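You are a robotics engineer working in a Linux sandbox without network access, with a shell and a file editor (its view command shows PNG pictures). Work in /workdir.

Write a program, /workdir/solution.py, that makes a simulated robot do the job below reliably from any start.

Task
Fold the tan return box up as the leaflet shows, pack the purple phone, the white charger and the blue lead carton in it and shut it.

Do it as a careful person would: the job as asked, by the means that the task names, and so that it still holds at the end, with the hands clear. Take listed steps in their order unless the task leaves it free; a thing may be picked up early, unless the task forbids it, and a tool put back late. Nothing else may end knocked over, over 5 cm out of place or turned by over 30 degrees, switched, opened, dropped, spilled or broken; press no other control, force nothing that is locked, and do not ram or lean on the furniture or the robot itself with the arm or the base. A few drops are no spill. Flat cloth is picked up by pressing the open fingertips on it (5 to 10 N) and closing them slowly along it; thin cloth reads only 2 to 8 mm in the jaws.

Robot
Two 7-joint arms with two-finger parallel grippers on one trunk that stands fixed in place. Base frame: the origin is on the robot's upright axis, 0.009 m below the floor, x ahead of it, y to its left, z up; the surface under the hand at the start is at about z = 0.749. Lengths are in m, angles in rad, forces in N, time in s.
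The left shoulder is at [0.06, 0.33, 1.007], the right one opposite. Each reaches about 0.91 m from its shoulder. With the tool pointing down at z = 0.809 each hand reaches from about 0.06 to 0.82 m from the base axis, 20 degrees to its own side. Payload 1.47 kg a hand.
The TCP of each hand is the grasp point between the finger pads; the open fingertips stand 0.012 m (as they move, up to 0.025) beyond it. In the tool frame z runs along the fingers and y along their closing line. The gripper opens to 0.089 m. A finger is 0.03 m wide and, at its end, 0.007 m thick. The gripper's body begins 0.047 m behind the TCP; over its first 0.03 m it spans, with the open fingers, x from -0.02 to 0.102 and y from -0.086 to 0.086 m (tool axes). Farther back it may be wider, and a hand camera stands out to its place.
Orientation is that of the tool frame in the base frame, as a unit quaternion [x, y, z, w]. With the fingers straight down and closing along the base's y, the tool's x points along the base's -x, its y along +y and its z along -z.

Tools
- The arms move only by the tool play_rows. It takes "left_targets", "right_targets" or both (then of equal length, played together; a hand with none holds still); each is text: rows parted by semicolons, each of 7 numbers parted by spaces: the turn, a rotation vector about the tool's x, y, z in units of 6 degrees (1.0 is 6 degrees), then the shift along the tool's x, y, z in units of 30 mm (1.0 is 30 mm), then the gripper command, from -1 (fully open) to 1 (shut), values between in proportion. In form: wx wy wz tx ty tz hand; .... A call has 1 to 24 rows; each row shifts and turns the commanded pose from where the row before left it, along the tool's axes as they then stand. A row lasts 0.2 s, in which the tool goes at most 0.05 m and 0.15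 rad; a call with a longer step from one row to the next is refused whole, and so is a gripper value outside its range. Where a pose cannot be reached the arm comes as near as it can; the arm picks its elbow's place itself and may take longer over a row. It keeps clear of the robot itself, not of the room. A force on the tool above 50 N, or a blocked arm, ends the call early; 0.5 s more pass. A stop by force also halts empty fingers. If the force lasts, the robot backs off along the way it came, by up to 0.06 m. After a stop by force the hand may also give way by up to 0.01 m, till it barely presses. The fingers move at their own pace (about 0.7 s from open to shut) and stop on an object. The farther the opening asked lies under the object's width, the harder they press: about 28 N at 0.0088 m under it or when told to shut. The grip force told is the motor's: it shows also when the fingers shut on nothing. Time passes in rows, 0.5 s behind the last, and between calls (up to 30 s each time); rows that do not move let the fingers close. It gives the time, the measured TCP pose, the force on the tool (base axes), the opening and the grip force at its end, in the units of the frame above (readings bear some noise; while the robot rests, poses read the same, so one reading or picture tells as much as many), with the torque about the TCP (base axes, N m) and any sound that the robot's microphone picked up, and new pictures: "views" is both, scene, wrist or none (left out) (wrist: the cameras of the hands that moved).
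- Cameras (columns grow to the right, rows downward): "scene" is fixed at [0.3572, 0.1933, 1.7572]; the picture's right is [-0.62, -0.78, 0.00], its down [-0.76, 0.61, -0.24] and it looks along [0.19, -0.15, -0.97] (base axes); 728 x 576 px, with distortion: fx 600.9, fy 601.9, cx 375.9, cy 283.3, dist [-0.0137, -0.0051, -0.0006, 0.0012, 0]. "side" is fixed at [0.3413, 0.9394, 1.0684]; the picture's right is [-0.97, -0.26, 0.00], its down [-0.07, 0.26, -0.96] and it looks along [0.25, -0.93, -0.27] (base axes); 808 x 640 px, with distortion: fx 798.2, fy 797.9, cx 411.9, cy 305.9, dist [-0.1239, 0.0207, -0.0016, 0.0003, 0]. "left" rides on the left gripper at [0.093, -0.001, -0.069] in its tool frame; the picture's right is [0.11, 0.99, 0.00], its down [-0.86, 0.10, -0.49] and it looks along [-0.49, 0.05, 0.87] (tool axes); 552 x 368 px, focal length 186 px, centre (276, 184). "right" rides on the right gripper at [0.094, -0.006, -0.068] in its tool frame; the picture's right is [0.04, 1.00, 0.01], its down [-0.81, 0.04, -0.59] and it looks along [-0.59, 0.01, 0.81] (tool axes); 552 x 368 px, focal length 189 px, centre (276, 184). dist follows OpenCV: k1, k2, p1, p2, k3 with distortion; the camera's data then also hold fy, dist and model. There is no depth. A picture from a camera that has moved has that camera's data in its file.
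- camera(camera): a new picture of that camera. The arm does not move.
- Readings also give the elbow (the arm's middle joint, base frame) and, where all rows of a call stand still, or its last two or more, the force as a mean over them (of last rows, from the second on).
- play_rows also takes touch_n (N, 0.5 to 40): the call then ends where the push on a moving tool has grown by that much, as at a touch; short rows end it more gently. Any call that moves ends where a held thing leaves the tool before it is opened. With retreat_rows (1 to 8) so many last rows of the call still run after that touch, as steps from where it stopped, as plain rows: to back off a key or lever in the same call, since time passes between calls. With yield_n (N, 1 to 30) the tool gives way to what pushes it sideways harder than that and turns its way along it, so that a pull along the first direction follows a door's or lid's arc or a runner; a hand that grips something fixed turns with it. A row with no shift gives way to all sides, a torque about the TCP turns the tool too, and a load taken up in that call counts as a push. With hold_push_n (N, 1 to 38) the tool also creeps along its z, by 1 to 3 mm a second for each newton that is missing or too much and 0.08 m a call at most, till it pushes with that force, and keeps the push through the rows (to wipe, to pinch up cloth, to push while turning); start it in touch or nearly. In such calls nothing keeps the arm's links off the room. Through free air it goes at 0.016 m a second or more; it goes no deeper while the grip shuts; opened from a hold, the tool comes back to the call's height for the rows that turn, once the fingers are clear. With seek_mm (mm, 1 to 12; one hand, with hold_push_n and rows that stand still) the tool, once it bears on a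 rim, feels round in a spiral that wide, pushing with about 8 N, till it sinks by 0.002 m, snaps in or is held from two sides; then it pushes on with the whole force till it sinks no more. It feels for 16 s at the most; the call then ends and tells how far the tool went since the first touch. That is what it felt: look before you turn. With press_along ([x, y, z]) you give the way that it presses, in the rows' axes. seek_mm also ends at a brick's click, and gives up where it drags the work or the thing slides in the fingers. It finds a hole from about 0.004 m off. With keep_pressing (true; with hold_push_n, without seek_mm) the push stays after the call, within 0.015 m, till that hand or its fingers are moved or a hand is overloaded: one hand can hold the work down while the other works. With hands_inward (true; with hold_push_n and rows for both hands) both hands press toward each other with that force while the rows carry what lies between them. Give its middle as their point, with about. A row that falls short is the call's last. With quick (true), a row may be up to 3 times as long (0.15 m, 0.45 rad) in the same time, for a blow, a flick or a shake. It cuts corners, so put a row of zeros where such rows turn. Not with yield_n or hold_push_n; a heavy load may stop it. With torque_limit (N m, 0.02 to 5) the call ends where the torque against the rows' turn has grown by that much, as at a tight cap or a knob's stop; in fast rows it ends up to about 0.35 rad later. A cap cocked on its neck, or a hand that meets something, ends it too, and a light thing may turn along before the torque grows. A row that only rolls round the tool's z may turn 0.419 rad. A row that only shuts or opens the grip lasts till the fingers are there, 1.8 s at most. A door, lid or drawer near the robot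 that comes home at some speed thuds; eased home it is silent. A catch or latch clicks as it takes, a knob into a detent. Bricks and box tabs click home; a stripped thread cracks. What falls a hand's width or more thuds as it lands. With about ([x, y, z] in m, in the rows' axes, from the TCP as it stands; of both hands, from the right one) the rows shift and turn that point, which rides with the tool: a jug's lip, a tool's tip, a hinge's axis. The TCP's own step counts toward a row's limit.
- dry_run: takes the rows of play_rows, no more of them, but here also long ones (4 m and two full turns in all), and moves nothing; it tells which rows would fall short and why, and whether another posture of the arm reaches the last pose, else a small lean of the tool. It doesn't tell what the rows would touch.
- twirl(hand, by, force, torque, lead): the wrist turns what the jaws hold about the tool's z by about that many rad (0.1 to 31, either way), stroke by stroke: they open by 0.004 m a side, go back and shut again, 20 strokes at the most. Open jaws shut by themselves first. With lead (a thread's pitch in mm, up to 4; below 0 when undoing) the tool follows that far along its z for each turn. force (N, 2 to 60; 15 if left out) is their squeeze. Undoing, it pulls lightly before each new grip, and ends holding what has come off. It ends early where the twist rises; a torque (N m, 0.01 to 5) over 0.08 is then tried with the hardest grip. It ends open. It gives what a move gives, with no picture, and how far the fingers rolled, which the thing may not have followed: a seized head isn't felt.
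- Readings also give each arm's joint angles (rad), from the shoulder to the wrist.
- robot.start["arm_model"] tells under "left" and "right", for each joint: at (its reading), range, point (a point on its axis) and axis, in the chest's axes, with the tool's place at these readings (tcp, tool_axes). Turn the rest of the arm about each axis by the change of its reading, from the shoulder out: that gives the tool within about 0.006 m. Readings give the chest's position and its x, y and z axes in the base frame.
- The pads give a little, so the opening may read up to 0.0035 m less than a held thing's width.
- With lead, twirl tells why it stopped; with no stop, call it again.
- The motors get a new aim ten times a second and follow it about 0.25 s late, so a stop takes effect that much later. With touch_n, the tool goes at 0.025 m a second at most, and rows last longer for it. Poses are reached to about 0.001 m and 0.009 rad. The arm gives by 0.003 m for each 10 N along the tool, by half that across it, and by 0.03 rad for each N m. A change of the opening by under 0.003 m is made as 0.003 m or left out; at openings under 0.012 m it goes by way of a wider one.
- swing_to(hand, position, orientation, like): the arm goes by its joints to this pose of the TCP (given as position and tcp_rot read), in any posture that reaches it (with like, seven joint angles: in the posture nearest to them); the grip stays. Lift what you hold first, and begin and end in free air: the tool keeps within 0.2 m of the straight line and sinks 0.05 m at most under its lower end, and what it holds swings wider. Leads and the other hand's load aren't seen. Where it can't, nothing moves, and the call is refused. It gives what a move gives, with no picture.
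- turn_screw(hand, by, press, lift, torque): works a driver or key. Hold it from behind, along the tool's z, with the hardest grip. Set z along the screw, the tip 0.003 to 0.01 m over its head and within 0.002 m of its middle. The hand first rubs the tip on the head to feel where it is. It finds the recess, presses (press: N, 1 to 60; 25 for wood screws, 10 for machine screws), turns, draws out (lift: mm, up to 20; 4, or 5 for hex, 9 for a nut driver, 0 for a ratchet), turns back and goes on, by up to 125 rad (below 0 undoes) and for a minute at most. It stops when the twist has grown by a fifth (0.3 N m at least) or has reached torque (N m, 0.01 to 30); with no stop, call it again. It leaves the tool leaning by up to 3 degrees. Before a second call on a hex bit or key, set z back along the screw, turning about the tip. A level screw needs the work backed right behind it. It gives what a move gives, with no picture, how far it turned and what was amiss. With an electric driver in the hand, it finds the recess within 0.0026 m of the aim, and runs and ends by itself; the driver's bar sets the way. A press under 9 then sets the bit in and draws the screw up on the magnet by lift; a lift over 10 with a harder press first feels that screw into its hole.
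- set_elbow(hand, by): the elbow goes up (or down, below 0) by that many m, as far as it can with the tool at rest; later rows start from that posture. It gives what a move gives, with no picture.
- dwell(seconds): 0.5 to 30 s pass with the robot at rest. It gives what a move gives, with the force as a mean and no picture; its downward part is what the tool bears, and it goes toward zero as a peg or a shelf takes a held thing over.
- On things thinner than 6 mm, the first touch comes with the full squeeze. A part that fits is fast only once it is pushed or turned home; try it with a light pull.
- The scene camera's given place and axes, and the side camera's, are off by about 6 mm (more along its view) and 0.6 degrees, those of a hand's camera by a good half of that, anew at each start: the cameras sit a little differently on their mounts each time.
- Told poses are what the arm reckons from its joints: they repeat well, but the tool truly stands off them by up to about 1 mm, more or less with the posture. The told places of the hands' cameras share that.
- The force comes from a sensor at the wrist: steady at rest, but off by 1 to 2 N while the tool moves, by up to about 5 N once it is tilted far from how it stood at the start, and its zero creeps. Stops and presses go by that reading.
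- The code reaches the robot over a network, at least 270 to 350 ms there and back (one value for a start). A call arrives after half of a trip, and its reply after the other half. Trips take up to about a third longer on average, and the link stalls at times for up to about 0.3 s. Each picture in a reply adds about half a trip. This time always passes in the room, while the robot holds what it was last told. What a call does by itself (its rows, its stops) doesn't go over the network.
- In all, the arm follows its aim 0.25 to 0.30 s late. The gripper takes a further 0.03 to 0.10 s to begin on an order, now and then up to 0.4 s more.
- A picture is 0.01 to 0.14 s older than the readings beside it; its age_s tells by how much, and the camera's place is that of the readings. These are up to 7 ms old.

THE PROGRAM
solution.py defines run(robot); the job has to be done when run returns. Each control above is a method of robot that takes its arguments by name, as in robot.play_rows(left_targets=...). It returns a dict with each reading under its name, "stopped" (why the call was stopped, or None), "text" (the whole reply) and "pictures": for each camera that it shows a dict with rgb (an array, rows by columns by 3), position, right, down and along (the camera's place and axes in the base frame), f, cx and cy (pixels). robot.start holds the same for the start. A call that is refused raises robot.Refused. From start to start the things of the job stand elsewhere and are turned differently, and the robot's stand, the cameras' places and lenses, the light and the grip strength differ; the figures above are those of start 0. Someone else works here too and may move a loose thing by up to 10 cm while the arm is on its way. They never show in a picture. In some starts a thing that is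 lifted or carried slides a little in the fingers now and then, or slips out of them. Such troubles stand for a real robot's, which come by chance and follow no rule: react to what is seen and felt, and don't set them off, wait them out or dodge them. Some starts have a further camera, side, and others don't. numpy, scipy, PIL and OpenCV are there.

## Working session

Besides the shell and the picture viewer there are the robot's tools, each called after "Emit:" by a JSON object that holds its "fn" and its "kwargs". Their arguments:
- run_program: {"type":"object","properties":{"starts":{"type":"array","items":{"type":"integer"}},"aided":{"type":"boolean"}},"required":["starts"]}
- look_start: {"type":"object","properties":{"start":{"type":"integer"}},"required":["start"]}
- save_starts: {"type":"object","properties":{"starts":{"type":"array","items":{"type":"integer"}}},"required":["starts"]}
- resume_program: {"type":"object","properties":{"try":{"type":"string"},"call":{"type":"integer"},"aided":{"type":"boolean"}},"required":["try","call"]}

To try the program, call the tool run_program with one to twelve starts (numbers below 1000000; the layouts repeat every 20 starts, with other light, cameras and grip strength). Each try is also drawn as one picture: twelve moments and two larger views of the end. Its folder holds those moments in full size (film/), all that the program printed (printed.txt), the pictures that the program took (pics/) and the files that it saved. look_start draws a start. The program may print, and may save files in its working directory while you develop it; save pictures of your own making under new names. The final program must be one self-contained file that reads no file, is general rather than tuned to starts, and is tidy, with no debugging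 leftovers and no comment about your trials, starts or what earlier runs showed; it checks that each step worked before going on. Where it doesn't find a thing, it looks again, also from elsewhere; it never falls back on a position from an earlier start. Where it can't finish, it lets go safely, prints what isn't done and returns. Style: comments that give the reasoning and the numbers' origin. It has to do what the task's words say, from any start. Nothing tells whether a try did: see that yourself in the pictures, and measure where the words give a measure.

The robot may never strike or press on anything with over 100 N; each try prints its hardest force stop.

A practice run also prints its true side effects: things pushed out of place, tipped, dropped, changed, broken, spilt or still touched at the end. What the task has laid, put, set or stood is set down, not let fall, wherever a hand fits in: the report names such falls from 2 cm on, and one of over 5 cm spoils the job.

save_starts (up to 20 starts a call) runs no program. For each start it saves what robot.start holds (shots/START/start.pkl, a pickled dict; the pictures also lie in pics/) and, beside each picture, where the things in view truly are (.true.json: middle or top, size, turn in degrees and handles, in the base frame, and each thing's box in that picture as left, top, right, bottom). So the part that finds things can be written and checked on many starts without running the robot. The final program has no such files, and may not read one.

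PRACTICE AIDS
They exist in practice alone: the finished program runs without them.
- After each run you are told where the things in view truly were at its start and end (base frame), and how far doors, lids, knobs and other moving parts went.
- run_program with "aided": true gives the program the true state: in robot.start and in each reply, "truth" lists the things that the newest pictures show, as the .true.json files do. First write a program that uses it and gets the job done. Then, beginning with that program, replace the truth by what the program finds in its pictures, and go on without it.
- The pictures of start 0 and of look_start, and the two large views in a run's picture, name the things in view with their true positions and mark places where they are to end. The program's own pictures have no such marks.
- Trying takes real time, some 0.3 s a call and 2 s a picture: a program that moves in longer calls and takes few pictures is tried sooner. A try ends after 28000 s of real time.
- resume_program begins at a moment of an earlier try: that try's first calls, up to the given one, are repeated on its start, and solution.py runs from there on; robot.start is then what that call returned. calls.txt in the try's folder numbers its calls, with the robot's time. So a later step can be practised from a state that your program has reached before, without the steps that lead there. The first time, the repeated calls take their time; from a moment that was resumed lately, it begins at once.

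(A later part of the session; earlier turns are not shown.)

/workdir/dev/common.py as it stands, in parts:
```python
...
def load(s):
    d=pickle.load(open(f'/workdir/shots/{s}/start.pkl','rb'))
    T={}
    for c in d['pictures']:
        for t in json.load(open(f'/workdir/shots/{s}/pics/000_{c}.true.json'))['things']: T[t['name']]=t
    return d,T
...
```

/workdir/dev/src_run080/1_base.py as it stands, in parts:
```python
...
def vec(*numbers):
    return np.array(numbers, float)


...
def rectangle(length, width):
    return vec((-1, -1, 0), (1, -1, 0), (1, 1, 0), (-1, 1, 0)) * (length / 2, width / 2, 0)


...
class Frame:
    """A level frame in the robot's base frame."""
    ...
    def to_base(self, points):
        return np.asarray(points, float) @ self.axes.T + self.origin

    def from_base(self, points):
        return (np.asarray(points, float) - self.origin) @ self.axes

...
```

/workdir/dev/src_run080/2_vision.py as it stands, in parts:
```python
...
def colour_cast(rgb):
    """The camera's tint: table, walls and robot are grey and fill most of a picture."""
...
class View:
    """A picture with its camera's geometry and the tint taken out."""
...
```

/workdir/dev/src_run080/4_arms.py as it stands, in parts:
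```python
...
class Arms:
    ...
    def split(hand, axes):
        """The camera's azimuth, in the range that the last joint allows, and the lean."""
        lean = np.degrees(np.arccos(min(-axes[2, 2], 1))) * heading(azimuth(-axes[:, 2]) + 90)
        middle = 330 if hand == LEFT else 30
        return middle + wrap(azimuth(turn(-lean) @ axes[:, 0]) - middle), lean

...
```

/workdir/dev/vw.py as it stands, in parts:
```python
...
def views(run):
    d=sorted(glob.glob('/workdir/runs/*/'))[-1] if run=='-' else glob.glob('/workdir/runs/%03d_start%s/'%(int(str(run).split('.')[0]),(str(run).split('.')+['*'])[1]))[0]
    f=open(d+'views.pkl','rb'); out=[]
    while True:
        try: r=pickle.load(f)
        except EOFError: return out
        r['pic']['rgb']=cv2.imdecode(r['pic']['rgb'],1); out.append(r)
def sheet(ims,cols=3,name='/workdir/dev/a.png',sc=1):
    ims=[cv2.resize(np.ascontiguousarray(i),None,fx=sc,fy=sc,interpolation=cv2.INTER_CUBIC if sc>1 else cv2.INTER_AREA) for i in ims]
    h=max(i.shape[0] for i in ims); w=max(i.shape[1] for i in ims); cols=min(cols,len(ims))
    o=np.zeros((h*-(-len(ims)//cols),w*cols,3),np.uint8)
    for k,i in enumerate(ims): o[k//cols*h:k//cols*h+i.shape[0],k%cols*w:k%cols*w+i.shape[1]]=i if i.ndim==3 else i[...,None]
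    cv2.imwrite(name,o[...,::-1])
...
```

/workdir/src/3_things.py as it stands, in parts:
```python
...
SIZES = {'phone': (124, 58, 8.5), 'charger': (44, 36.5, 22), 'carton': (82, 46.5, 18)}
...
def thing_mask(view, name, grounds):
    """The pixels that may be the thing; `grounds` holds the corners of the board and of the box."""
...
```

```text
truly, at the end (base frame, m): tan return box middle [0.572, 0.075, 0.746], turned 9.0 degrees; purple phone middle [0.574, 0.042, 0.752], turned 100.0 degrees; tan return box inside top [0.572, 0.077, 0.748], turned 9.0 degrees; white charger middle [0.61, 0.119, 0.759], turned 10.0 degrees; blue lead carton middle [0.535, 0.107, 0.757], turned 10.0 degrees; tan return box wall top middle [0.584, 0.005, 0.785], turned to 87.2 degrees (shut 90.0, open 0.0); tan return box front wall middle [0.584, 0.002, 0.766], turned to 89.2 degrees (shut 90.0, open 0.0); tan return box lid flap middle [0.582, 0.013, 0.772], turned to 86.4 degrees (shut 90.0, open 0.0); tan return box inner wall middle [0.583, 0.009, 0.766], turned to 91.7 degrees (shut 90.0, open 0.0); tan return box left front ear middle [0.514, -0.006, 0.766], turned to 89.4 degrees (shut 90.0, open 0.0); tan return box right front ear middle [0.653, 0.017, 0.766], turned to 89.5 degrees (shut 90.0, open 0.0); tan return box lid middle [0.571, 0.083, 0.786], turned to 92.5 degrees (shut 90.0, open 0.0); red job board middle [0.707, -0.138, 0.758], turned 108.0 degrees; tan return box left lid wing middle [0.485, 0.066, 0.772], turned to 97.8 degrees (shut 90.0, open 0.0); tan return box right lid wing middle [0.658, 0.094, 0.772], turned to 98.3 degrees (shut 90.0, open 0.0); tan return box left side middle [0.479, 0.06, 0.766], turned to 88.8 degrees (shut 90.0, open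 0.0)
truly, parts that move: tan return box left side turns from 90 (shut) to 0 (open) degrees: 0 at the start, 0 to 158.1 on the way, 88.8 at the end; tan return box left front ear turns from 90 (shut) to 0 (open) degrees: 0 at the start, -70.7 to 149.4 on the way, 89.4 at the end; tan return box left back ear turns from 90 (shut) to 0 (open) degrees: 0 at the start, -70.6 to 151.6 on the way, 89.2 at the end; tan return box front wall turns from 90 (shut) to 0 (open) degrees: -0 at the start, -0 to 91.1 on the way, 89.2 at the end; tan return box left lid wing turns from 90 (shut) to 0 (open) degrees: 0 at the start, 0 to 168.2 on the way, 97.8 at the end; tan return box wall top turns from 90 (shut) to 0 (open) degrees: -0 at the start, -0 to 98.3 on the way, 87.2 at the end; tan return box back wall turns from 90 (shut) to 0 (open) degrees: -0 at the start, -0.1 to 90.7 on the way, 86.6 at the end; tan return box inner wall turns from 90 (shut) to 0 (open) degrees: 0 at the start, 0 to 108.2 on the way, 91.7 at the end
Trying to shut the box: the holding hand doesn't bear on the box.
The box is folded, packed and shut.

start 146: the program ran to its end; ended at 888 s after 404 calls; force stops 0; side effects: none; picture: runs/081_start146/film.png
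truly, at the start (base frame, m): tan return box middle [0.503, 0.136, 0.735], turned 34.0 degrees; purple phone middle [0.696, -0.185, 0.77], turned -165.0 degrees; tan return box inside top [0.502, 0.137, 0.736], turned 34.0 degrees; white charger middle [0.616, -0.252, 0.751], turned -63.0 degrees; blue lead carton middle [0.548, -0.313, 0.748], turned 2.0 degrees; tan return box left side middle [0.409, 0.072, 0.735], turned to 0.0 degrees (shut 90.0, open 0.0); tan return box back wall middle [0.45, 0.213, 0.735], turned to -0.0 degrees (shut 90.0, open 0.0); tan return box left back ear middle [0.357, 0.149, 0.735], turned to 0.0 degrees (shut 90.0, open 0.0); tan return box front wall middle [0.555, 0.059, 0.735], turned to -0.0 degrees (shut 90.0, open 0.0); tan return box left front ear middle [0.463, -0.005, 0.735], turned to 0.0 degrees (shut 90.0, open 0.0); tan return box wall top middle [0.568, 0.041, 0.735], turned to -0.0 degrees (shut 90.0, open 0.0); tan return box lid middle [0.401, 0.286, 0.735], turned to -0.0 degrees (shut 90.0, open 0.0); tan return box left lid wing middle [0.314, 0.229, 0.735], turned to 0.0 degrees (shut 90.0, open 0.0); tan return box right side middle [0.596, 0.2, 0.735], turned to 0.0 degrees (shut 90.0, open 0.0); tan return box inner wall middle [0.58, 0.022, 0.735], turned to 0.0 degrees (shut 90.0, open 0.0); tan return box right back ear middle [0.544, 0.276, 0.735], turned to 0.0 degrees (shut 90.0, open 0.0)
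truly, at the end (base frame, m): tan return box middle [0.468, 0.014, 0.735], turned -4.0 degrees; purple phone middle [0.464, -0.019, 0.741], turned 86.0 degrees; tan return box inside top [0.468, 0.016, 0.736], turned -4.0 degrees; white charger middle [0.516, 0.046, 0.748], turned -4.0 degrees; blue lead carton middle [0.438, 0.056, 0.745], turned -4.0 degrees; tan return box wall top middle [0.463, -0.057, 0.773], turned to 88.6 degrees (shut 90.0, open 0.0); tan return box front wall middle [0.463, -0.06, 0.754], turned to 89.2 degrees (shut 90.0, open 0.0); tan return box lid flap middle [0.463, -0.048, 0.76], turned to 86.4 degrees (shut 90.0, open 0.0); tan return box inner wall middle [0.463, -0.053, 0.754], turned to 90.4 degrees (shut 90.0, open 0.0); tan return box left front ear middle [0.392, -0.051, 0.754], turned to 89.4 degrees (shut 90.0, open 0.0); tan return box right front ear middle [0.533, -0.062, 0.754], turned to 89.5 degrees (shut 90.0, open 0.0); tan return box lid middle [0.469, 0.021, 0.774], turned to 92.5 degrees (shut 90.0, open 0.0); tan return box left lid wing middle [0.381, 0.025, 0.76], turned to 95.8 degrees (shut 90.0, open 0.0); tan return box right lid wing middle [0.555, 0.012, 0.76], turned to 99.6 degrees (shut 90.0, open 0.0); tan return box left side middle [0.374, 0.021, 0.754], turned to 88.8 degrees (shut 90.0, open 0.0); tan return box right side middle [0.562, 0.007, 0.754], turned to 89.0 degrees (shut 90.0, open 0.0)
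truly, parts that move: tan return box left side turns from 90 (shut) to 0 (open) degrees: 0 at the start, 0 to 159.4 on the way, 88.8 at the end; tan return box back wall turns from 90 (shut) to 0 (open) degrees: -0 at the start, -0.1 to 90.7 on the way, 86.6 at the end; tan return box left back ear turns from 90 (shut) to 0 (open) degrees: 0 at the start, -74.8 to 139.8 on the way, 89.2 at the end; tan return box front wall turns from 90 (shut) to 0 (open) degrees: -0 at the start, -0 to 90.7 on the way, 89.2 at the end; tan return box left front ear turns from 90 (shut) to 0 (open) degrees: 0 at the start, -74.8 to 149.3 on the way, 89.4 at the end; tan return box wall top turns from 90 (shut) to 0 (open) degrees: -0 at the start, -0 to 98.3 on the way, 88.6 at the end; tan return box lid turns from 90 (shut) to 0 (open) degrees: -0 at the start, -0 to 92.6 on the way, 92.5 at the end; tan return box left lid wing turns from 90 (shut) to 0 (open) degrees: 0 at the start, -0.8 to 165.2 on the way, 95.8 at the end
The box is folded, packed and shut.

start 147: the program ran to its end; ended at 878 s after 399 calls; force stops 0; side effects: none; picture: runs/081_start147/film.png
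truly, at the start (base frame, m): tan return box middle [0.518, -0.188, 0.743], turned -29.0 degrees; purple phone middle [0.437, -0.523, 0.778], turned 128.0 degrees; tan return box inside top [0.519, -0.186, 0.744], turned -29.0 degrees; white charger middle [0.489, -0.562, 0.759], turned 23.0 degrees; blue lead carton middle [0.589, -0.597, 0.757], turned 48.0 degrees; tan return box left back ear middle [0.465, -0.052, 0.743], turned to 0.0 degrees (shut 90.0, open 0.0); tan return box left side middle [0.419, -0.133, 0.743], turned to 0.0 degrees (shut 90.0, open 0.0); tan return box back wall middle [0.564, -0.107, 0.743], turned to -0.0 degrees (shut 90.0, open 0.0); tan return box left lid wing middle [0.517, 0.023, 0.743], turned to 0.0 degrees (shut 90.0, open 0.0); tan return box left front ear middle [0.373, -0.215, 0.743], turned to 0.0 degrees (shut 90.0, open 0.0); tan return box lid middle [0.607, -0.03, 0.743], turned to 0.0 degrees (shut 90.0, open 0.0); red job board middle [0.52, -0.561, 0.755], turned 75.0 degrees; tan return box front wall middle [0.472, -0.269, 0.743], turned to -0.0 degrees (shut 90.0, open 0.0); tan return box wall top middle [0.461, -0.289, 0.743], turned to 0.0 degrees (shut 90.0, open 0.0); tan return box right back ear middle [0.662, -0.162, 0.743], turned to 0.0 degrees (shut 90.0, open 0.0); tan return box inner wall middle [0.451, -0.308, 0.743], turned to 0.0 degrees (shut 90.0, open 0.0)
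truly, at the end (base frame, m): tan return box middle [0.475, -0.001, 0.743], turned -14.0 degrees; purple phone middle [0.464, -0.033, 0.749], turned 77.0 degrees; tan return box inside top [0.475, 0.0, 0.744], turned -14.0 degrees; white charger middle [0.528, 0.02, 0.755], turned -14.0 degrees; blue lead carton middle [0.45, 0.043, 0.753], turned -13.0 degrees; tan return box wall top middle [0.458, -0.071, 0.781], turned to 86.4 degrees (shut 90.0, open 0.0); tan return box front wall middle [0.457, -0.074, 0.762], turned to 89.2 degrees (shut 90.0, open 0.0); tan return box lid flap middle [0.46, -0.062, 0.768], turned to 86.4 degrees (shut 90.0, open 0.0); tan return box inner wall middle [0.459, -0.067, 0.763], turned to 92.5 degrees (shut 90.0, open 0.0); tan return box left front ear middle [0.389, -0.054, 0.762], turned to 89.5 degrees (shut 90.0, open 0.0); tan return box right front ear middle [0.527, -0.087, 0.762], turned to 89.4 degrees (shut 90.0, open 0.0); tan return box lid middle [0.476, 0.006, 0.782], turned to 92.4 degrees (shut 90.0, open 0.0); tan return box left lid wing middle [0.39, 0.024, 0.768], turned to 97.1 degrees (shut 90.0, open 0.0); tan return box right lid wing middle [0.562, -0.018, 0.768], turned to 94.2 degrees (shut 90.0, open 0.0); tan return box left side middle [0.383, 0.021, 0.762], turned to 88.9 degrees (shut 90.0, open 0.0); tan return box right side middle [0.566, -0.024, 0.762], turned to 88.8 degrees (shut 90.0, open 0.0)
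truly, parts that move: tan return box left back ear turns from 90 (shut) to 0 (open) degrees: 0 at the start, -73.9 to 152.6 on the way, 89.2 at the end; tan return box left side turns from 90 (shut) to 0 (open) degrees: 0 at the start, 0 to 159.2 on the way, 88.9 at the end; tan return box back wall turns from 90 (shut) to 0 (open) degrees: -0 at the start, -0.1 to 90.7 on the way, 86.5 at the end; tan return box left lid wing turns from 90 (shut) to 0 (open) degrees: 0 at the start, -0.4 to 168 on the way, 97.1 at the end; tan return box left front ear turns from 90 (shut) to 0 (open) degrees: 0 at the start, -74 to 147.6 on the way, 89.5 at the end; tan return box lid turns from 90 (shut) to 0 (open) degrees: 0 at the start, -3.4 to 92.5 on the way, 92.4 at the end; tan return box front wall turns from 90 (shut) to 0 (open) degrees: -0 at the start, -0 to 90.8 on the way, 89.2 at the end; tan return box wall top turns from 90 (shut) to 0 (open) degrees: 0 at the start, 0 to 98.4 on the way, 86.4 at the end
The box is folded, packed and shut.

start 148: the program ran to its end; ended at 908 s after 406 calls; force stops 0; side effects: none; picture: runs/081_start148/film.png
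truly, at the start (base frame, m): tan return box middle [0.51, 0.053, 0.732], turned 29.0 degrees; purple phone middle [0.328, -0.187, 0.764], turned 171.0 degrees; tan return box inside top [0.509, 0.055, 0.734], turned 29.0 degrees; white charger middle [0.385, -0.241, 0.747], turned 22.0 degrees; blue lead carton middle [0.451, -0.296, 0.746], turned 113.0 degrees; red job board middle [0.41, -0.241, 0.743], turned 44.0 degrees; tan return box left side middle [0.411, -0.001, 0.732], turned to 0.0 degrees (shut 90.0, open 0.0); tan return box left back ear middle [0.367, 0.08, 0.732], turned to 0.0 degrees (shut 90.0, open 0.0); tan return box back wall middle [0.466, 0.135, 0.732], turned to -0.0 degrees (shut 90.0, open 0.0); tan return box left front ear middle [0.456, -0.084, 0.732], turned to 0.0 degrees (shut 90.0, open 0.0); tan return box left lid wing middle [0.331, 0.165, 0.732], turned to 0.0 degrees (shut 90.0, open 0.0); tan return box front wall middle [0.555, -0.029, 0.732], turned to -0.0 degrees (shut 90.0, open 0.0); tan return box lid middle [0.423, 0.212, 0.732], turned to 0.0 degrees (shut 90.0, open 0.0); tan return box wall top middle [0.566, -0.049, 0.732], turned to 0.0 degrees (shut 90.0, open 0.0); tan return box inner wall middle [0.576, -0.068, 0.732], turned to 0.0 degrees (shut 90.0, open 0.0); tan return box right side middle [0.61, 0.107, 0.732], turned to 0.0 degrees (shut 90.0, open 0.0)
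truly, at the end (base frame, m): tan return box middle [0.459, 0.034, 0.732], turned -7.0 degrees; purple phone middle [0.328, -0.187, 0.764], turned 171.0 degrees; tan return box inside top [0.459, 0.036, 0.734], turned -7.0 degrees; white charger middle [0.385, -0.241, 0.747], turned 22.0 degrees; blue lead carton middle [0.451, -0.296, 0.746], turned 113.0 degrees; tan return box lid flap middle [0.485, 0.235, 0.866], turned to 53.4 degrees (shut 90.0, open 0.0); tan return box lid middle [0.479, 0.186, 0.805], turned to 0.5 degrees (shut 90.0, open 0.0); tan return box left lid wing middle [0.39, 0.19, 0.817], turned to 96.4 degrees (shut 90.0, open 0.0); tan return box wall top middle [0.45, -0.036, 0.77], turned to 90.2 degrees (shut 90.0, open 0.0); tan return box right lid wing middle [0.565, 0.167, 0.817], turned to 96.7 degrees (shut 90.0, open 0.0); tan return box front wall middle [0.449, -0.039, 0.751], turned to 89.2 degrees (shut 90.0, open 0.0); red job board middle [0.41, -0.241, 0.743], turned 44.0 degrees; tan return box inner wall middle [0.45, -0.032, 0.752], turned to 88.7 degrees (shut 90.0, open 0.0); tan return box left front ear middle [0.379, -0.027, 0.752], turned to 89.5 degrees (shut 90.0, open 0.0); tan return box right front ear middle [0.52, -0.045, 0.752], turned to 89.5 degrees (shut 90.0, open 0.0); tan return box back wall middle [0.47, 0.122, 0.745], turned to 42.3 degrees (shut 90.0, open 0.0)
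truly, parts that move: tan return box left side turns from 90 (shut) to 0 (open) degrees: 0 at the start, 0 to 159.4 on the way, 89 at the end; tan return box left back ear turns from 90 (shut) to 0 (open) degrees: 0 at the start, -74.7 to 152 on the way, 85.8 at the end; tan return box back wall turns from 90 (shut) to 0 (open) degrees: -0 at the start, -0.1 to 89.5 on the way, 42.3 at the end; tan return box left front ear turns from 90 (shut) to 0 (open) degrees: 0 at the start, -74.7 to 148.4 on the way, 89.5 at the end; tan return box left lid wing turns from 90 (shut) to 0 (open) degrees: 0 at the start, 0 to 165.6 on the way, 96.4 at the end; tan return box front wall turns from 90 (shut) to 0 (open) degrees: -0 at the start, -0 to 90.8 on the way, 89.2 at the end; tan return box lid turns from 90 (shut) to 0 (open) degrees: 0 at the start, -0.5 to 8.9 on the way, 0.5 at the end; tan return box wall top turns from 90 (shut) to 0 (open) degrees: 0 at the start, -0.1 to 98.3 on the way, 90.2 at the end
Trying to pack the phone: the phone wasn't found.
Trying to pack the phone: the phone wasn't found.
Trying to pack the phone: the phone wasn't found.
Trying to pack the phone: the phone wasn't found.
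Trying to pack the phone: the phone wasn't found.
Not done: pack the phone; pack the charger; pack the carton; shut the box.

start 149: the program ran to its end; ended at 910 s after 424 calls; force stops 0; side effects: none; picture: runs/081_start149/film.png
truly, at the start (base frame, m): tan return box middle [0.559, 0.057, 0.748], turned 23.0 degrees; purple phone middle [0.644, -0.215, 0.781], turned 116.0 degrees; tan return box inside top [0.558, 0.058, 0.749], turned 23.0 degrees; white charger middle [0.669, -0.271, 0.763], turned -164.0 degrees; blue lead carton middle [0.718, -0.334, 0.761], turned 31.0 degrees; tan return box left back ear middle [0.419, 0.098, 0.748], turned to 0.0 degrees (shut 90.0, open 0.0); tan return box left lid wing middle [0.391, 0.185, 0.748], turned to 0.0 degrees (shut 90.0, open 0.0); tan return box left side middle [0.455, 0.012, 0.748], turned to 0.0 degrees (shut 90.0, open 0.0); tan return box back wall middle [0.522, 0.143, 0.748], turned to -0.0 degrees (shut 90.0, open 0.0); tan return box lid middle [0.488, 0.224, 0.748], turned to -0.0 degrees (shut 90.0, open 0.0); tan return box left front ear middle [0.492, -0.074, 0.748], turned to 0.0 degrees (shut 90.0, open 0.0); tan return box lid flap middle [0.455, 0.3, 0.748], turned to 0.0 degrees (shut 90.0, open 0.0); tan return box front wall middle [0.595, -0.029, 0.748], turned to -0.0 degrees (shut 90.0, open 0.0); tan return box wall top middle [0.604, -0.05, 0.748], turned to -0.0 degrees (shut 90.0, open 0.0); tan return box right back ear middle [0.626, 0.186, 0.748], turned to 0.0 degrees (shut 90.0, open 0.0); tan return box right lid wing middle [0.582, 0.266, 0.748], turned to 0.0 degrees (shut 90.0, open 0.0)
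truly, at the end (base frame, m): tan return box middle [0.497, 0.019, 0.748], turned -4.0 degrees; purple phone middle [0.493, -0.016, 0.753], turned 86.0 degrees; tan return box inside top [0.497, 0.021, 0.749], turned -4.0 degrees; blue lead carton middle [0.464, 0.058, 0.758], turned -4.0 degrees; tan return box wall top middle [0.492, -0.051, 0.786], turned to 88.9 degrees (shut 90.0, open 0.0); tan return box front wall middle [0.492, -0.055, 0.767], turned to 89.2 degrees (shut 90.0, open 0.0); tan return box lid flap middle [0.493, -0.043, 0.773], turned to 86.3 degrees (shut 90.0, open 0.0); tan return box inner wall middle [0.493, -0.048, 0.767], turned to 90.0 degrees (shut 90.0, open 0.0); tan return box left front ear middle [0.422, -0.047, 0.767], turned to 89.5 degrees (shut 90.0, open 0.0); tan return box right front ear middle [0.563, -0.056, 0.767], turned to 89.5 degrees (shut 90.0, open 0.0); tan return box lid middle [0.498, 0.027, 0.787], turned to 92.6 degrees (shut 90.0, open 0.0); tan return box left lid wing middle [0.41, 0.03, 0.773], turned to 99.5 degrees (shut 90.0, open 0.0); tan return box right lid wing middle [0.585, 0.018, 0.773], turned to 94.8 degrees (shut 90.0, open 0.0); tan return box left side middle [0.403, 0.026, 0.767], turned to 88.9 degrees (shut 90.0, open 0.0); tan return box right side middle [0.591, 0.013, 0.767], turned to 88.9 degrees (shut 90.0, open 0.0); tan return box back wall middle [0.502, 0.095, 0.767], turned to 86.6 degrees (shut 90.0, open 0.0)
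truly, parts that move: tan return box left back ear turns from 90 (shut) to 0 (open) degrees: 0 at the start, -72.6 to 151.1 on the way, 89.2 at the end; tan return box left lid wing turns from 90 (shut) to 0 (open) degrees: 0 at the start, -1.7 to 172 on the way, 99.5 at the end; tan return box left side turns from 90 (shut) to 0 (open) degrees: 0 at the start, 0 to 158.8 on the way, 88.9 at the end; tan return box back wall turns from 90 (shut) to 0 (open) degrees: -0 at the start, -0.1 to 90.7 on the way, 86.6 at the end; tan return box lid turns from 90 (shut) to 0 (open) degrees: -0 at the start, -4.1 to 92.7 on the way, 92.6 at the end; tan return box left front ear turns from 90 (shut) to 0 (open) degrees: 0 at the start, -72.7 to 148.3 on the way, 89.5 at the end; tan return box lid flap turns from 90 (shut) to 0 (open) degrees: 0 at the start, -23 to 101.4 on the way, 86.3 at the end; tan return box front wall turns from 90 (shut) to 0 (open) degrees: -0 at the start, -0 to 90.8 on the way, 89.2 at the end
Trying to pack the charger: stopped in row 5 (right hand): the held thing left the tool; the commanded pose is now the measured one.
The box is folded, packed and shut.
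```

View /workdir/runs/081_start148/film.png

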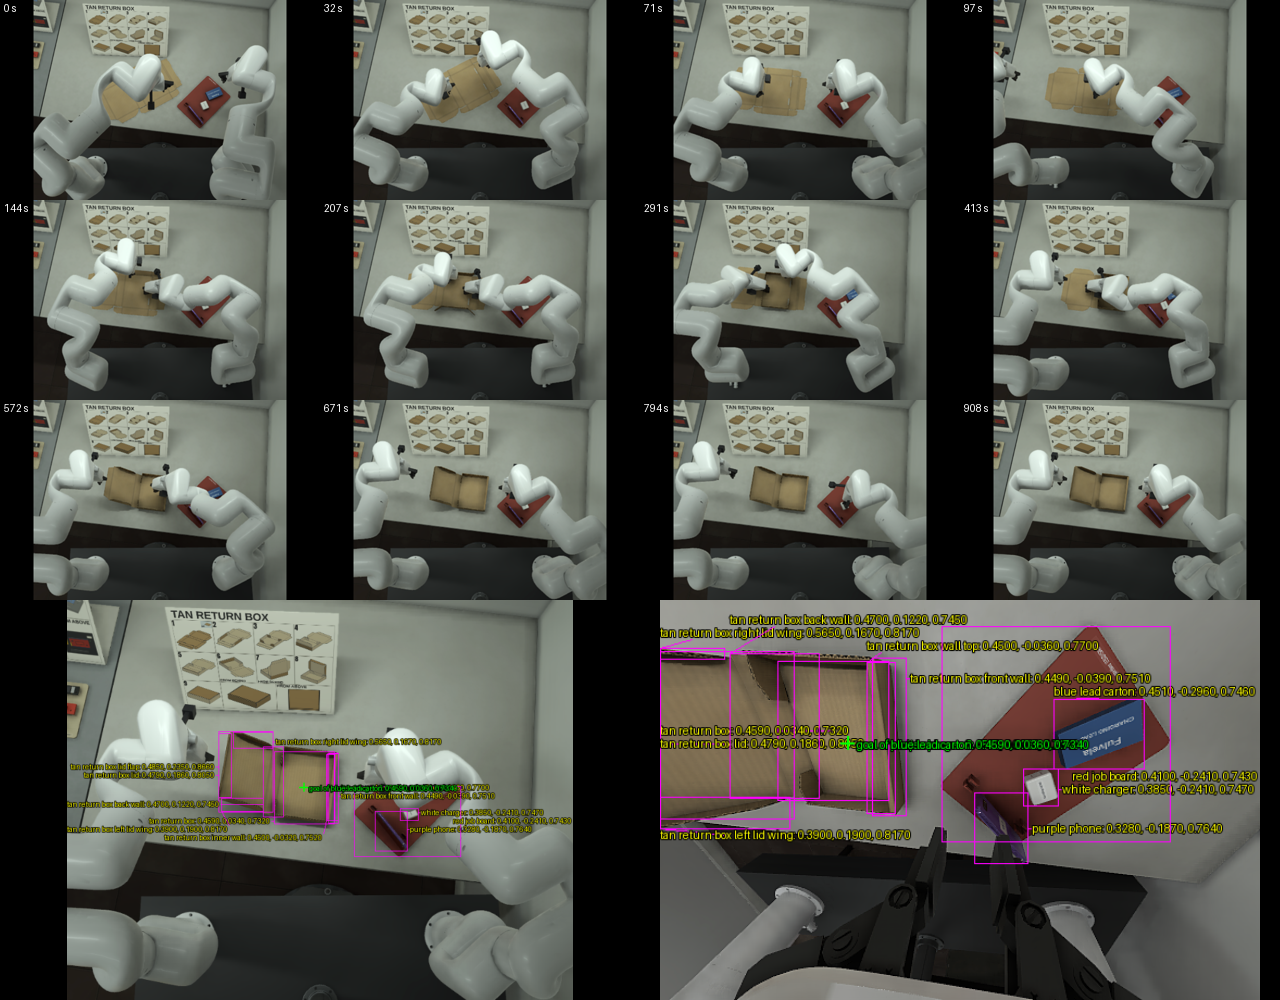

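```bash
cd /workdir && cp solution.py dev/solution_run081.py && ls runs/081_start148 && ls runs/081_start148/pics | grep png | tail -60 | tr '\n' ' '; cat v; cat dev/t13.py; cat dev/t15.py
```

```text
calls.txt
film
film.png
pics
printed.txt
solution.py
312_right.png 316_left.png 317_right.png 320_left.png 321_right.png 332_left.png 333_right.png 337_right.png 339_right.png 341_right.png 343_right.png 346_right.png 348_right.png 350_right.png 352_right.png 354_right.png 358_left.png 359_right.png 363_right.png 365_right.png 367_right.png 369_right.png 371_right.png 373_right.png 376_right.png 378_right.png 380_right.png 384_left.png 385_right.png 388_right.png 390_right.png 392_right.png 395_right.png 397_right.png 399_right.png 401_right.png 403_right.png 405_right.png 409_left.png 410_right.png 414_right.png 416_right.png 418_right.png 420_right.png 422_right.png 424_right.png 426_right.png 428_right.png 431_right.png 435_left.png 436_right.png 439_right.png 441_right.png 443_right.png 445_right.png 447_right.png 449_right.png 452_right.png 454_right.png 456_right.png #!/usr/bin/env python3
"v run pattern [cols] [scale] [x0 y0 x1 y1]"
import sys,glob,cv2,numpy as np,re
a=sys.argv
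d=sorted(glob.glob('/workdir/runs/*/'))[-1] if a[1]=='-' else glob.glob('/workdir/runs/%03d_start%s/'%(int(a[1].split('.')[0]),(a[1].split('.')+['*'])[1]))[0]
f=[x for x in sorted(glob.glob(d+'pics/*.png')+glob.glob(d+'*.png')+glob.glob(d+'film/*.png')) if re.search(a[2],x[len(d):]) and '/000_' not in x]
cols=int(a[3]) if len(a)>3 else 3; sc=float(a[4]) if len(a)>4 else 1
ims=[]
for x in f:
    im=cv2.imread(x)
    if len(a)>5: x0,y0,x1,y1=map(int,a[5:9]); im=im[y0:y1,x0:x1]
    im=(255*(im/255.)**.75).astype(np.uint8)
    im=cv2.resize(im,None,fx=sc,fy=sc,interpolation=cv2.INTER_CUBIC if sc>1 else cv2.INTER_AREA); cv2.putText(im,x.split('/')[-1][:-4],(3,14),0,.5,(0,255,0),1); ims.append(im)
h=max(i.shape[0] for i in ims); w=max(i.shape[1] for i in ims); cols=min(cols,len(ims))
o=np.zeros((h*-(-len(ims)//cols),w*cols,3),np.uint8)
for k,i in enumerate(ims): o[k//cols*h:k//cols*h+i.shape[0],k%cols*w:k%cols*w+i.shape[1]]=i
cv2.imwrite('/workdir/dev/a.png',o); print(len(f),o.shape)
"t13 name run:n ...: redo find from the 3 views starting at n"
import sys; from t4 import *
name=sys.argv[1]; ims=[]
for a in sys.argv[2:]:
    run,n=a.split(':'); R=views(run); n=int(n)
    rs=[r for r in R if r['n']>=n][:3]; V=[mk(r) for r in rs]; fr=Frame(*rs[0]['frame']); floor=rectangle(188,146)
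    G=[rs[0]['board'],fr.to_base(np.r_[floor,floor+40*Z])]; p=rs[0]['poses'][RIGHT][0]
    pts=plane(np.arange(p[0]-160,p[0]+200,4),np.arange(p[1]-220,p[1]+220,4),fr.origin[2]+18)
    t=find_thing(V,name,G,pts); T=[x for k,x in rs[-1]['T'].items() if name in k]
    print(a,t and (fr.from_base(t.middle),t.size,round(t.axes[2,2],3)),[fr.from_base(1000*vec(*x['centre'])) for x in T])
    for r,v in zip(rs,V):
        im=(255*(r['pic']['rgb']/255)**.75).astype(np.uint8); m=thing_mask(v,name,G); im[cv2.dilate(m,None)>m]=(0,255,0)
        if t:
            for q in v.project(t.corners()): cv2.circle(im,tuple(q.round().astype(int)),2,(255,255,0),-1)
        ims.append(im[60:330,80:470])
sheet(ims,3)
"regression over all saved find triples"
import sys; from t4 import *
from multiprocessing import Pool
name=sys.argv[1]
def one(d):
    run='%d.%s'%(int(d[14:17]),d.split('start')[1]); out=[]
    try: R=[r for r in views(run) if r['where'].startswith('find')]
    except Exception: return out
    seen=[]
    for k in range(0,len(R)-2,3):
        rs=R[k:k+3]; p=rs[0]['poses'][RIGHT][0]; T=[x for n,x in rs[-1]['T'].items() if name in n]
        if not T: continue
        c=1000*vec(*T[0]['centre']); dist=norm((c-p)[:2])
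        if dist>130 or any(norm(np.r_[p,c]-q)<15 for q in seen): continue
        seen.append(np.r_[p,c])
        V=[mk(r) for r in rs]; fr=Frame(*rs[0]['frame']); floor=rectangle(188,146)
        G=[rs[0]['board'],fr.to_base(np.r_[floor,floor+40*Z])]
        if norm(c-fr.origin)<90 and sum(o[1]=='box' for o in out)>0: continue
        pts=plane(np.arange(max(p[0]-200,fr.origin[0]-100),p[0]+200,4),np.arange(p[1]-220,p[1]+220,4),fr.origin[2]+18)
        t=find_thing(V,name,G,pts)
        out.append((run+':%d'%rs[0]['n'],'box' if norm(c-fr.origin)<90 else 'near' if dist<65 else 'far',t and (norm((t.middle-c)[:2]),(t.middle-c)[2],np.degrees(np.arccos(min(1,t.axes[2,2]))),t.size.max()/1000/max(T[0]['size']))))
    return out
if __name__=='__main__':
    O=sum(Pool(6).map(one,sorted(glob.glob('/workdir/runs/07[0-9]_*')+glob.glob('/workdir/runs/0[89]*_*'))),[])
    bad=[o for o in O if not o[2] or o[2][0]>3 or abs(o[2][1])>4 or o[2][2]>5 or abs(o[2][3]-1)>.07]
    print(len(O),'triples; off:',len(bad))
    for o in bad[:25]: print(o[0],o[1],o[2] and 'xy%.1f z%.1f tilt%.0f sc%.2f'%o[2],end=' | ')
```

```bash
cd /workdir && cat dev/t4.py && ls runs/081_start148/pics | grep -E '^(337|339)' && cat runs/081_start148/pics/337_right.json; ./v 81.148 'pics/(337|339|341|343|346|348)_' 3 0.8
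```

```text
import sys,time; from vw import *
globals().update(lib()); np.set_printoptions(precision=1,suppress=True,linewidth=200)
src=open('/workdir/src/9_dev.py').read(); exec(src[src.index('def true_frame'):src.index('def pack_state')])
def mk(r):
    o=LEFT if r['cam']==RIGHT else RIGHT; p,A,_=r['poses'][o]
    return View(r['pic'],r['cast'],r['mounts'].get(r['cam'],np.zeros(6)),[Prism(rectangle(180,100)[:,:2]+(25,0),290,A,p-320*A[:,2])])
def pairs(run):
    R=views(run); return [(a,b) for a,b in zip(R,R[1:]) if a['where'].startswith('look') and a['cam']=='left' and b['cam']=='right']
def draw(r,v,f,ang):
    im=r['pic']['rgb'].copy(); im=cv2.resize(im,None,fx=1.5,fy=1.5); m=Match(v,f,ang,3); e=m.misfit(place_panels(f,ang))
    for p in box_prisms(f,ang).values():
        for q in v.project(p.contour(v.eye,4)[:,0]):
            if abs(q).max()<999: cv2.circle(im,tuple((q*1.5+.25).round().astype(int)),0,(0,0,255),-1)
    for q,x in zip(m.edge,e): cv2.circle(im,tuple((q*1.5+.25).round().astype(int)),1,(0,255,0) if abs(x)<1.5 else (255,0,0),-1)
    return im
if __name__=='__main__':
  for a,b in pairs(52):
    V=[mk(a),mk(b)]; T=b['T']; fr=Frame(*b['frame']); t=true_frame(T,fr.origin[2]); true={n:x['now'] for n,x in T.items() if 'now' in x and abs(x['now'])>3}
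    t0=time.time()
    if not a['mounts']: f=fit_box(V[:1],fr,{},free_z=True)
    else:
        ang=dict(true)
        for n in ('right side','left side'):
            ang=likeliest(V,fr,[ang|{n:x} for x in range(0,110,10)])
        f=fit_box(V,fr,ang,('right side','left side'))
    print(a['n'],a['where'],f and (t.from_base(f[0].origin)[:2],round(f[0].yaw-t.yaw,2),{n:(round(x),true.get(n,0)) for n,x in f[1].items() if 'side' in n}),'%.1fs'%(time.time()-t0))
  print(sorted(T))
337_right.json
337_right.png
339_right.json
339_right.png
{"position": [0.4431, -0.1537, 0.9341], "right": [0.965, -0.2415, -0.1023], "down": [-0.1651, -0.8624, 0.4786], "along": [-0.2038, -0.445, -0.872], "f": 164.2, "cx": 276.0, "cy": 184.0, "age_s": 0.029}6 (588, 1326, 3)
```

View /workdir/dev/a.png

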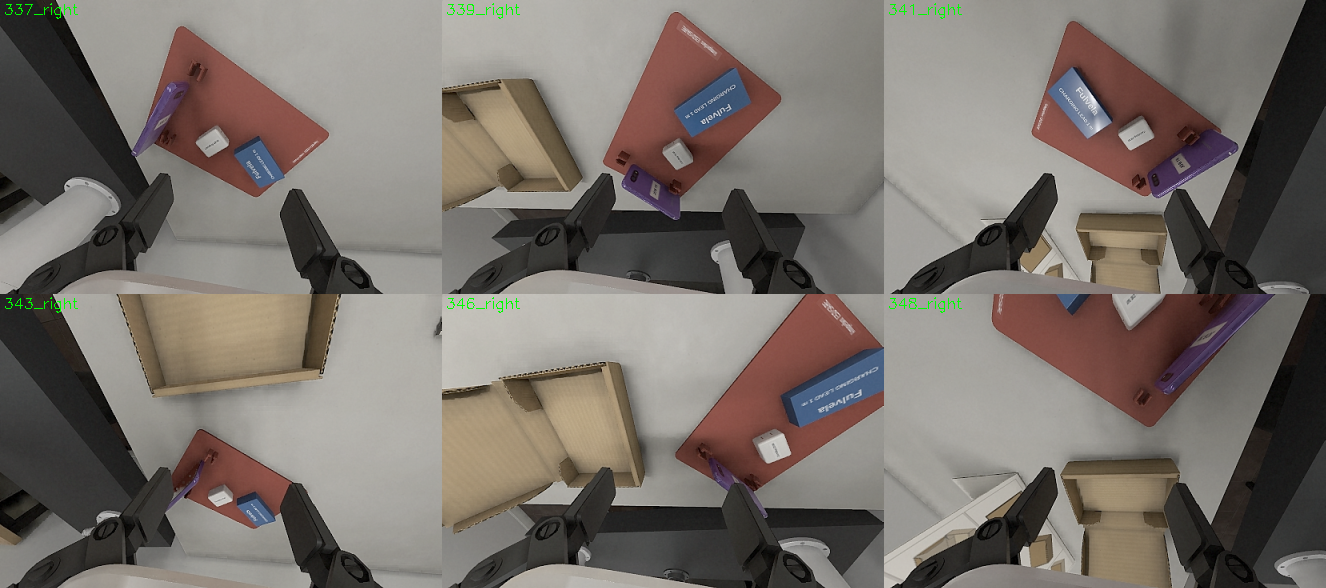

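```bash
cd /workdir/dev && cat vw.py && head -c 600 ../runs/081_start148/calls.txt && ls ../runs/081_start148/pics | grep png | head -40 | tr '\n' ' ' && cat > u1.py <<'EOF'
"views of unaided runs"
import sys,json; from t4 import *
from PIL import Image
def pic(run,name):
    d=glob.glob('/workdir/runs/%03d_start%s/'%(int(run.split('.')[0]),run.split('.')[1]))[0]+'pics/'
    p=json.load(open(d+name+'.json')); p['rgb']=np.array(Image.open(d+name+'.png').convert('RGB')); return p
if __name__=='__main__':
    run='81.148'; cast=colour_cast(pic(run,'000_right')['rgb'])
    V=[View(pic(run,f'{n}_right'),cast) for n in (337,339,341)]
    fr=Frame(459,34,731,-7); floor=rectangle(188,146); board=Frame(410,-241,737,44).to_base(rectangle(170,240))
    G=[board,fr.to_base(np.r_[floor,floor+40*Z])]
    ims=[]
    for v in V:
        im=(255*(v.rgb.clip(0,255)/255)**.75).astype(np.uint8); m=thing_mask(v,'phone',G); im[cv2.dilate(m,None)>m]=(0,255,0); ims.append(im)
    sheet(ims,3)
EOF
python3 u1.py
```

```text
import pickle,glob,cv2,numpy as np
def views(run):
    d=sorted(glob.glob('/workdir/runs/*/'))[-1] if run=='-' else glob.glob('/workdir/runs/%03d_start%s/'%(int(str(run).split('.')[0]),(str(run).split('.')+['*'])[1]))[0]
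    f=open(d+'views.pkl','rb'); out=[]
    while True:
        try: r=pickle.load(f)
        except EOFError: return out
        r['pic']['rgb']=cv2.imdecode(r['pic']['rgb'],1); out.append(r)
def sheet(ims,cols=3,name='/workdir/dev/a.png',sc=1):
    ims=[cv2.resize(np.ascontiguousarray(i),None,fx=sc,fy=sc,interpolation=cv2.INTER_CUBIC if sc>1 else cv2.INTER_AREA) for i in ims]
    h=max(i.shape[0] for i in ims); w=max(i.shape[1] for i in ims); cols=min(cols,len(ims))
    o=np.zeros((h*-(-len(ims)//cols),w*cols,3),np.uint8)
    for k,i in enumerate(ims): o[k//cols*h:k//cols*h+i.shape[0],k%cols*w:k%cols*w+i.shape[1]]=i if i.ndim==3 else i[...,None]
    cv2.imwrite(name,o[...,::-1])
def lib():
    g={}; exec(''.join(open(f).read() for f in sorted(glob.glob('/workdir/src/[1-8]_*.py'))),g); return g
1 1.0 s play_rows
2 1.3 s camera
3 1.8 s camera
4 2.2 s camera
5 5.7 s play_rows
6 9.5 s swing_to
7 14.8 s swing_to
8 15.8 s play_rows
9 16.2 s camera
10 17.4 s play_rows
11 17.8 s camera
12 21.0 s play_rows
13 21.3 s camera
14 24.6 s play_rows
15 24.9 s camera
16 27.2 s play_rows
17 29.7 s play_rows
18 30.7 s play_rows
19 32.3 s play_rows
20 33.9 s play_rows
21 39.9 s play_rows
22 42.7 s play_rows
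23 44.6 s play_rows
24 44.9 s camera
25 46.8 s play_rows
26 52.6 s play_rows
27 53.8 s play_rows
28 55.4 s play_rows
29 55.7 s camera
30 58.5 s play_rows
31 59.9 s play_rows
32 60.2 s camera
33 63.6000_left.png 000_right.png 000_scene.png 000_side.png 002_left.png 003_right.png 004_scene.png 011_left.png 013_right.png 016_right.png 018_left.png 030_left.png 037_left.png 041_left.png 044_left.png 046_left.png 049_left.png 058_right.png 061_right.png 063_right.png 066_right.png 074_left.png 075_right.png 079_left.png 080_right.png 102_left.png 103_right.png 105_left.png 106_right.png 128_left.png 129_right.png 131_left.png 132_right.png 144_left.png 145_right.png 149_left.png 150_right.png 155_left.png 156_right.png 168_left.png 
```

View /workdir/dev/a.png

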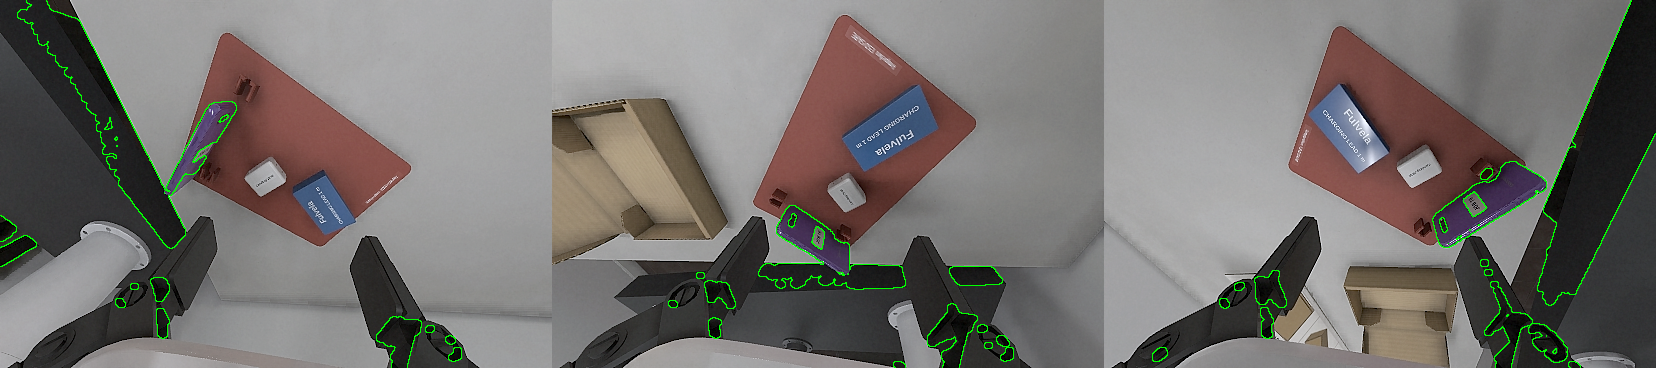

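```bash
cd /workdir/dev && python3 - <<'EOF'
from t4 import *
R=views('80.29')
for r in R[-8:]:
    fr=Frame(*r['frame']); print(r['n'],r['where'][:30],{k:fr.from_base(1000*vec(*x['centre'])) for k,x in r['T'].items() if any(n in k for n in SIZES)})
print(R[-1].keys())
EOF
cd ..; ls runs/081_start149/pics | grep png | tail -42 | tr '\n' ' '; echo; ls runs/081_start145/pics | grep png | tail -12 | tr '\n' ' '; sed -n '1,60p' src/9_dev.py
```

```text
373 find<find<pack {'purple phone': array([ -1.7, -35.7,   6.7]), 'white charger': array([48.2, 34.6, 13.7]), 'blue lead carton': array([-34.1,  40.9,  11.7])}
375 find<find<pack {'purple phone': array([ -1.7, -35.7,   6.7]), 'white charger': array([48.2, 34.6, 13.7]), 'blue lead carton': array([-34.1,  40.9,  11.7])}
376 look<look<pack {'purple phone': array([ -1.7, -35.7,   6.7]), 'white charger': array([48.2, 34.6, 13.7]), 'blue lead carton': array([-34.1,  40.9,  11.7])}
377 look<look<pack {'purple phone': array([ -1.7, -35.7,   6.7]), 'white charger': array([48.2, 34.6, 13.7]), 'blue lead carton': array([-34.1,  40.9,  11.7])}
379 look<look<hold {'purple phone': array([ -3.5, -36.7,   6.7]), 'white charger': array([46.1, 33.8, 13.7]), 'blue lead carton': array([-36.3,  39.8,  11.7])}
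380 look<look<hold {'purple phone': array([ -3.5, -36.7,   6.7]), 'white charger': array([46.1, 33.8, 13.7]), 'blue lead carton': array([-36.3,  39.8,  11.7])}
403 look<look<shut {'purple phone': array([ -2.7, -36. ,   6.7]), 'white charger': array([47. , 35.4, 13.7]), 'blue lead carton': array([-35.3,  40.5,  11.7])}
404 look<look<shut {'purple phone': array([ -2.7, -36. ,   6.7]), 'white charger': array([47. , 35.4, 13.7]), 'blue lead carton': array([-35.3,  40.5,  11.7])}
dict_keys(['n', 'cam', 'pic', 'T', 'k', 'where', 'frame', 'angles', 'doubts', 'mounts', 'cast', 'poses', 'board'])
342_right.png 344_right.png 346_right.png 354_left.png 355_right.png 363_right.png 365_right.png 367_right.png 368_left.png 369_right.png 372_right.png 375_right.png 377_right.png 379_right.png 388_left.png 389_right.png 392_right.png 395_right.png 397_right.png 399_right.png 407_left.png 408_right.png 413_right.png 416_right.png 418_right.png 419_left.png 420_right.png 423_right.png 425_right.png 427_right.png 429_right.png 439_left.png 440_right.png 445_right.png 447_right.png 449_right.png 450_left.png 451_right.png 453_left.png 454_right.png 478_left.png 479_right.png 
433_right.png 435_right.png 436_left.png 437_right.png 439_left.png 440_right.png 446_left.png 447_right.png 449_left.png 450_right.png 474_left.png 475_right.png # ======================================================== dev
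import pickle, sys, time, io
np.set_printoptions(precision=1,suppress=True,linewidth=200)
class Spy:
    def __init__(s,robot):
        s.r=robot; s.Refused=robot.Refused; s.T={}; s.k=0; s.n=BASE; s.pics=[]; s.f=open('trace.txt','w'); s.start=dict(robot.start); s.take(robot.start); s.job=None
    def take(s,o):
        s.k+=1
        for t in o.get('truth',[]) or []: s.T[t['name'].replace('tan return box ','').replace('tan return ','').replace('lid wing','wing').replace('lid flap','flap')]=dict(t,k=s.k)
    def where(s):
        f=sys._getframe(); o=[]
        while f:
            if f.f_code.co_name not in('where','call','play','move','move_both','run','w','line','<lambda>','set_grip','view','<listcomp>','attempt','logged','work') and f.f_code.co_filename==Spy.where.__code__.co_filename: o.append(f.f_code.co_name)
            f=f.f_back
        return '<'.join(o[:3])
    def __getattr__(s,name):
        def w(**kw):
            o=getattr(s.r,name)(**kw); s.n+=1; s.take(o); j=s.job
            if j is None: return o
            if name=='camera':
                c=kw['camera']; p=dict(o['pictures'][c]); p['rgb']=cv2.imencode('.png',p['rgb'])[1]; a=j.arms
                pickle.dump(dict(n=s.n,cam=c,pic=p,T=dict(s.T),k=s.k,where=s.where(),frame=(*a.frame.origin,a.frame.yaw),angles=dict(j.angles),doubts=j.doubts,mounts=j.mounts,cast=j.casts[c],poses={h:(*a.pose(h),a.gap(h)) for h in HANDS},board=j.board),open('views.pkl','ab'))
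            else: j.arms.reading=o; s.line(name,o,kw)
            return o
        return w
    def line(s,name,o,kw):
        a=s.job.arms; ab=lambda n:''.join(w[0] for w in n.split()).upper() if n!='lid' else 'LID'; f=lambda v:','.join('%.1f'%x for x in v)
        extra=[l for l in o['text'].split('\n') if not re.match(r'(time_s|left_|right_|chest|(left|right) joints allow|stops so far)',l)]
        b=s.T.get('box')
        print(f'[{s.n}] {o["time_s"]:.0f}s {s.where()}',*[f'{h[0].upper() if h+"_targets" in kw else h[0]}:{f(a.tip(h))} F{f(a.force(h))} g{a.gap(h):.1f}/{a.grip_force(h):.0f}' for h in HANDS],'|',
          ' '.join(f'{ab(n)}={t["now"]:.0f}' for n,t in sorted(s.T.items()) if 'now' in t and t['k']==s.k and abs(t['now']-s.__dict__.setdefault('last',{}).get(n,0))>1.5),'| box '+f(a.frame.from_base(vec(*b['centre'])*1000)[:2])+' %.0f'%(b['yaw']-a.frame.yaw) if b and b['k']==s.k else '',*[e[:150] for e in extra],file=s.f,flush=True)
        for n,t in s.T.items():
            if 'now' in t and t['k']==s.k and abs(t['now']-s.last.get(n,0))>1.5: s.last[n]=t['now']
        pickle.dump((s.n,{k:v for k,v in o.items() if k not in('pictures','text')}),open('log.pkl','ab'))
def true_frame(T,z,k=None):
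    b=T['box']; P=[(0,0)]; Q=[b['centre'][:2]]
    for n,q in (('back wall',(0,74.1)),('front wall',(0,-74.1)),('left side',(-94,0)),('right side',(94,0)),('lid',(0,112.1)),('flap',(0,249.9))):
        if n in T and T[n]['k']>=b['k']-1 and abs(T[n]['pivot'][2]-b['centre'][2])<.002: P.append(q); Q.append(T[n]['pivot'][:2])
    P=np.array(P)@[1,1j]; Q=np.array(Q)@[1000,1000j]; y=b['yaw']
    if len(P)>1: y+=np.clip(wrap(np.degrees(np.angle(((Q-Q.mean())*np.conj(P-P.mean())).sum()))-y),-.5,.5)
    c=Q.mean()-P.mean()*np.exp(1j*np.radians(y)); return Frame(c.real,c.imag,z,y)
class Pk(pickle.Pickler):
    def persistent_id(s,o): return o.__name__ if o is Frame or o is Thing or o is Way or o is Grasp or o is Prism else None
class Un(pickle.Unpickler):
    def persistent_load(s,n): return globals()[n]
def pack_state(j):
    b=io.BytesIO(); Pk(b).dump(({k:v for k,v in j.__dict__.items() if k not in('robot','arms')},{k:v for k,v in j.arms.__dict__.items() if k not in('robot','reading')})); return b.getvalue()
def dev_job(robot,cls):
    spy=Spy(robot)
    if STATE:
        d,a=Un(io.BytesIO(STATE)).load(); spy.start=dict(spy.dwell(seconds=.5),pictures={},arm_model=None); j=cls(spy)
        j.__dict__.update(d); j.arms.__dict__.update(a)
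    else: j=cls(spy)
    if STATE and j.edge is None: j.edge=j.place.moved(-110)
    spy.job=j; return spy,j
def mark(spy,j,name):
    pickle.dump((name,spy.n,pack_state(j)),open('states.pkl','ab')); print('=====',name,file=spy.f)
AB=lambda n:''.join(w[0] for w in n.split()).upper() if n!='lid' else 'LID'
class Watched(Packer):
    def look(s,*a,**k):
```

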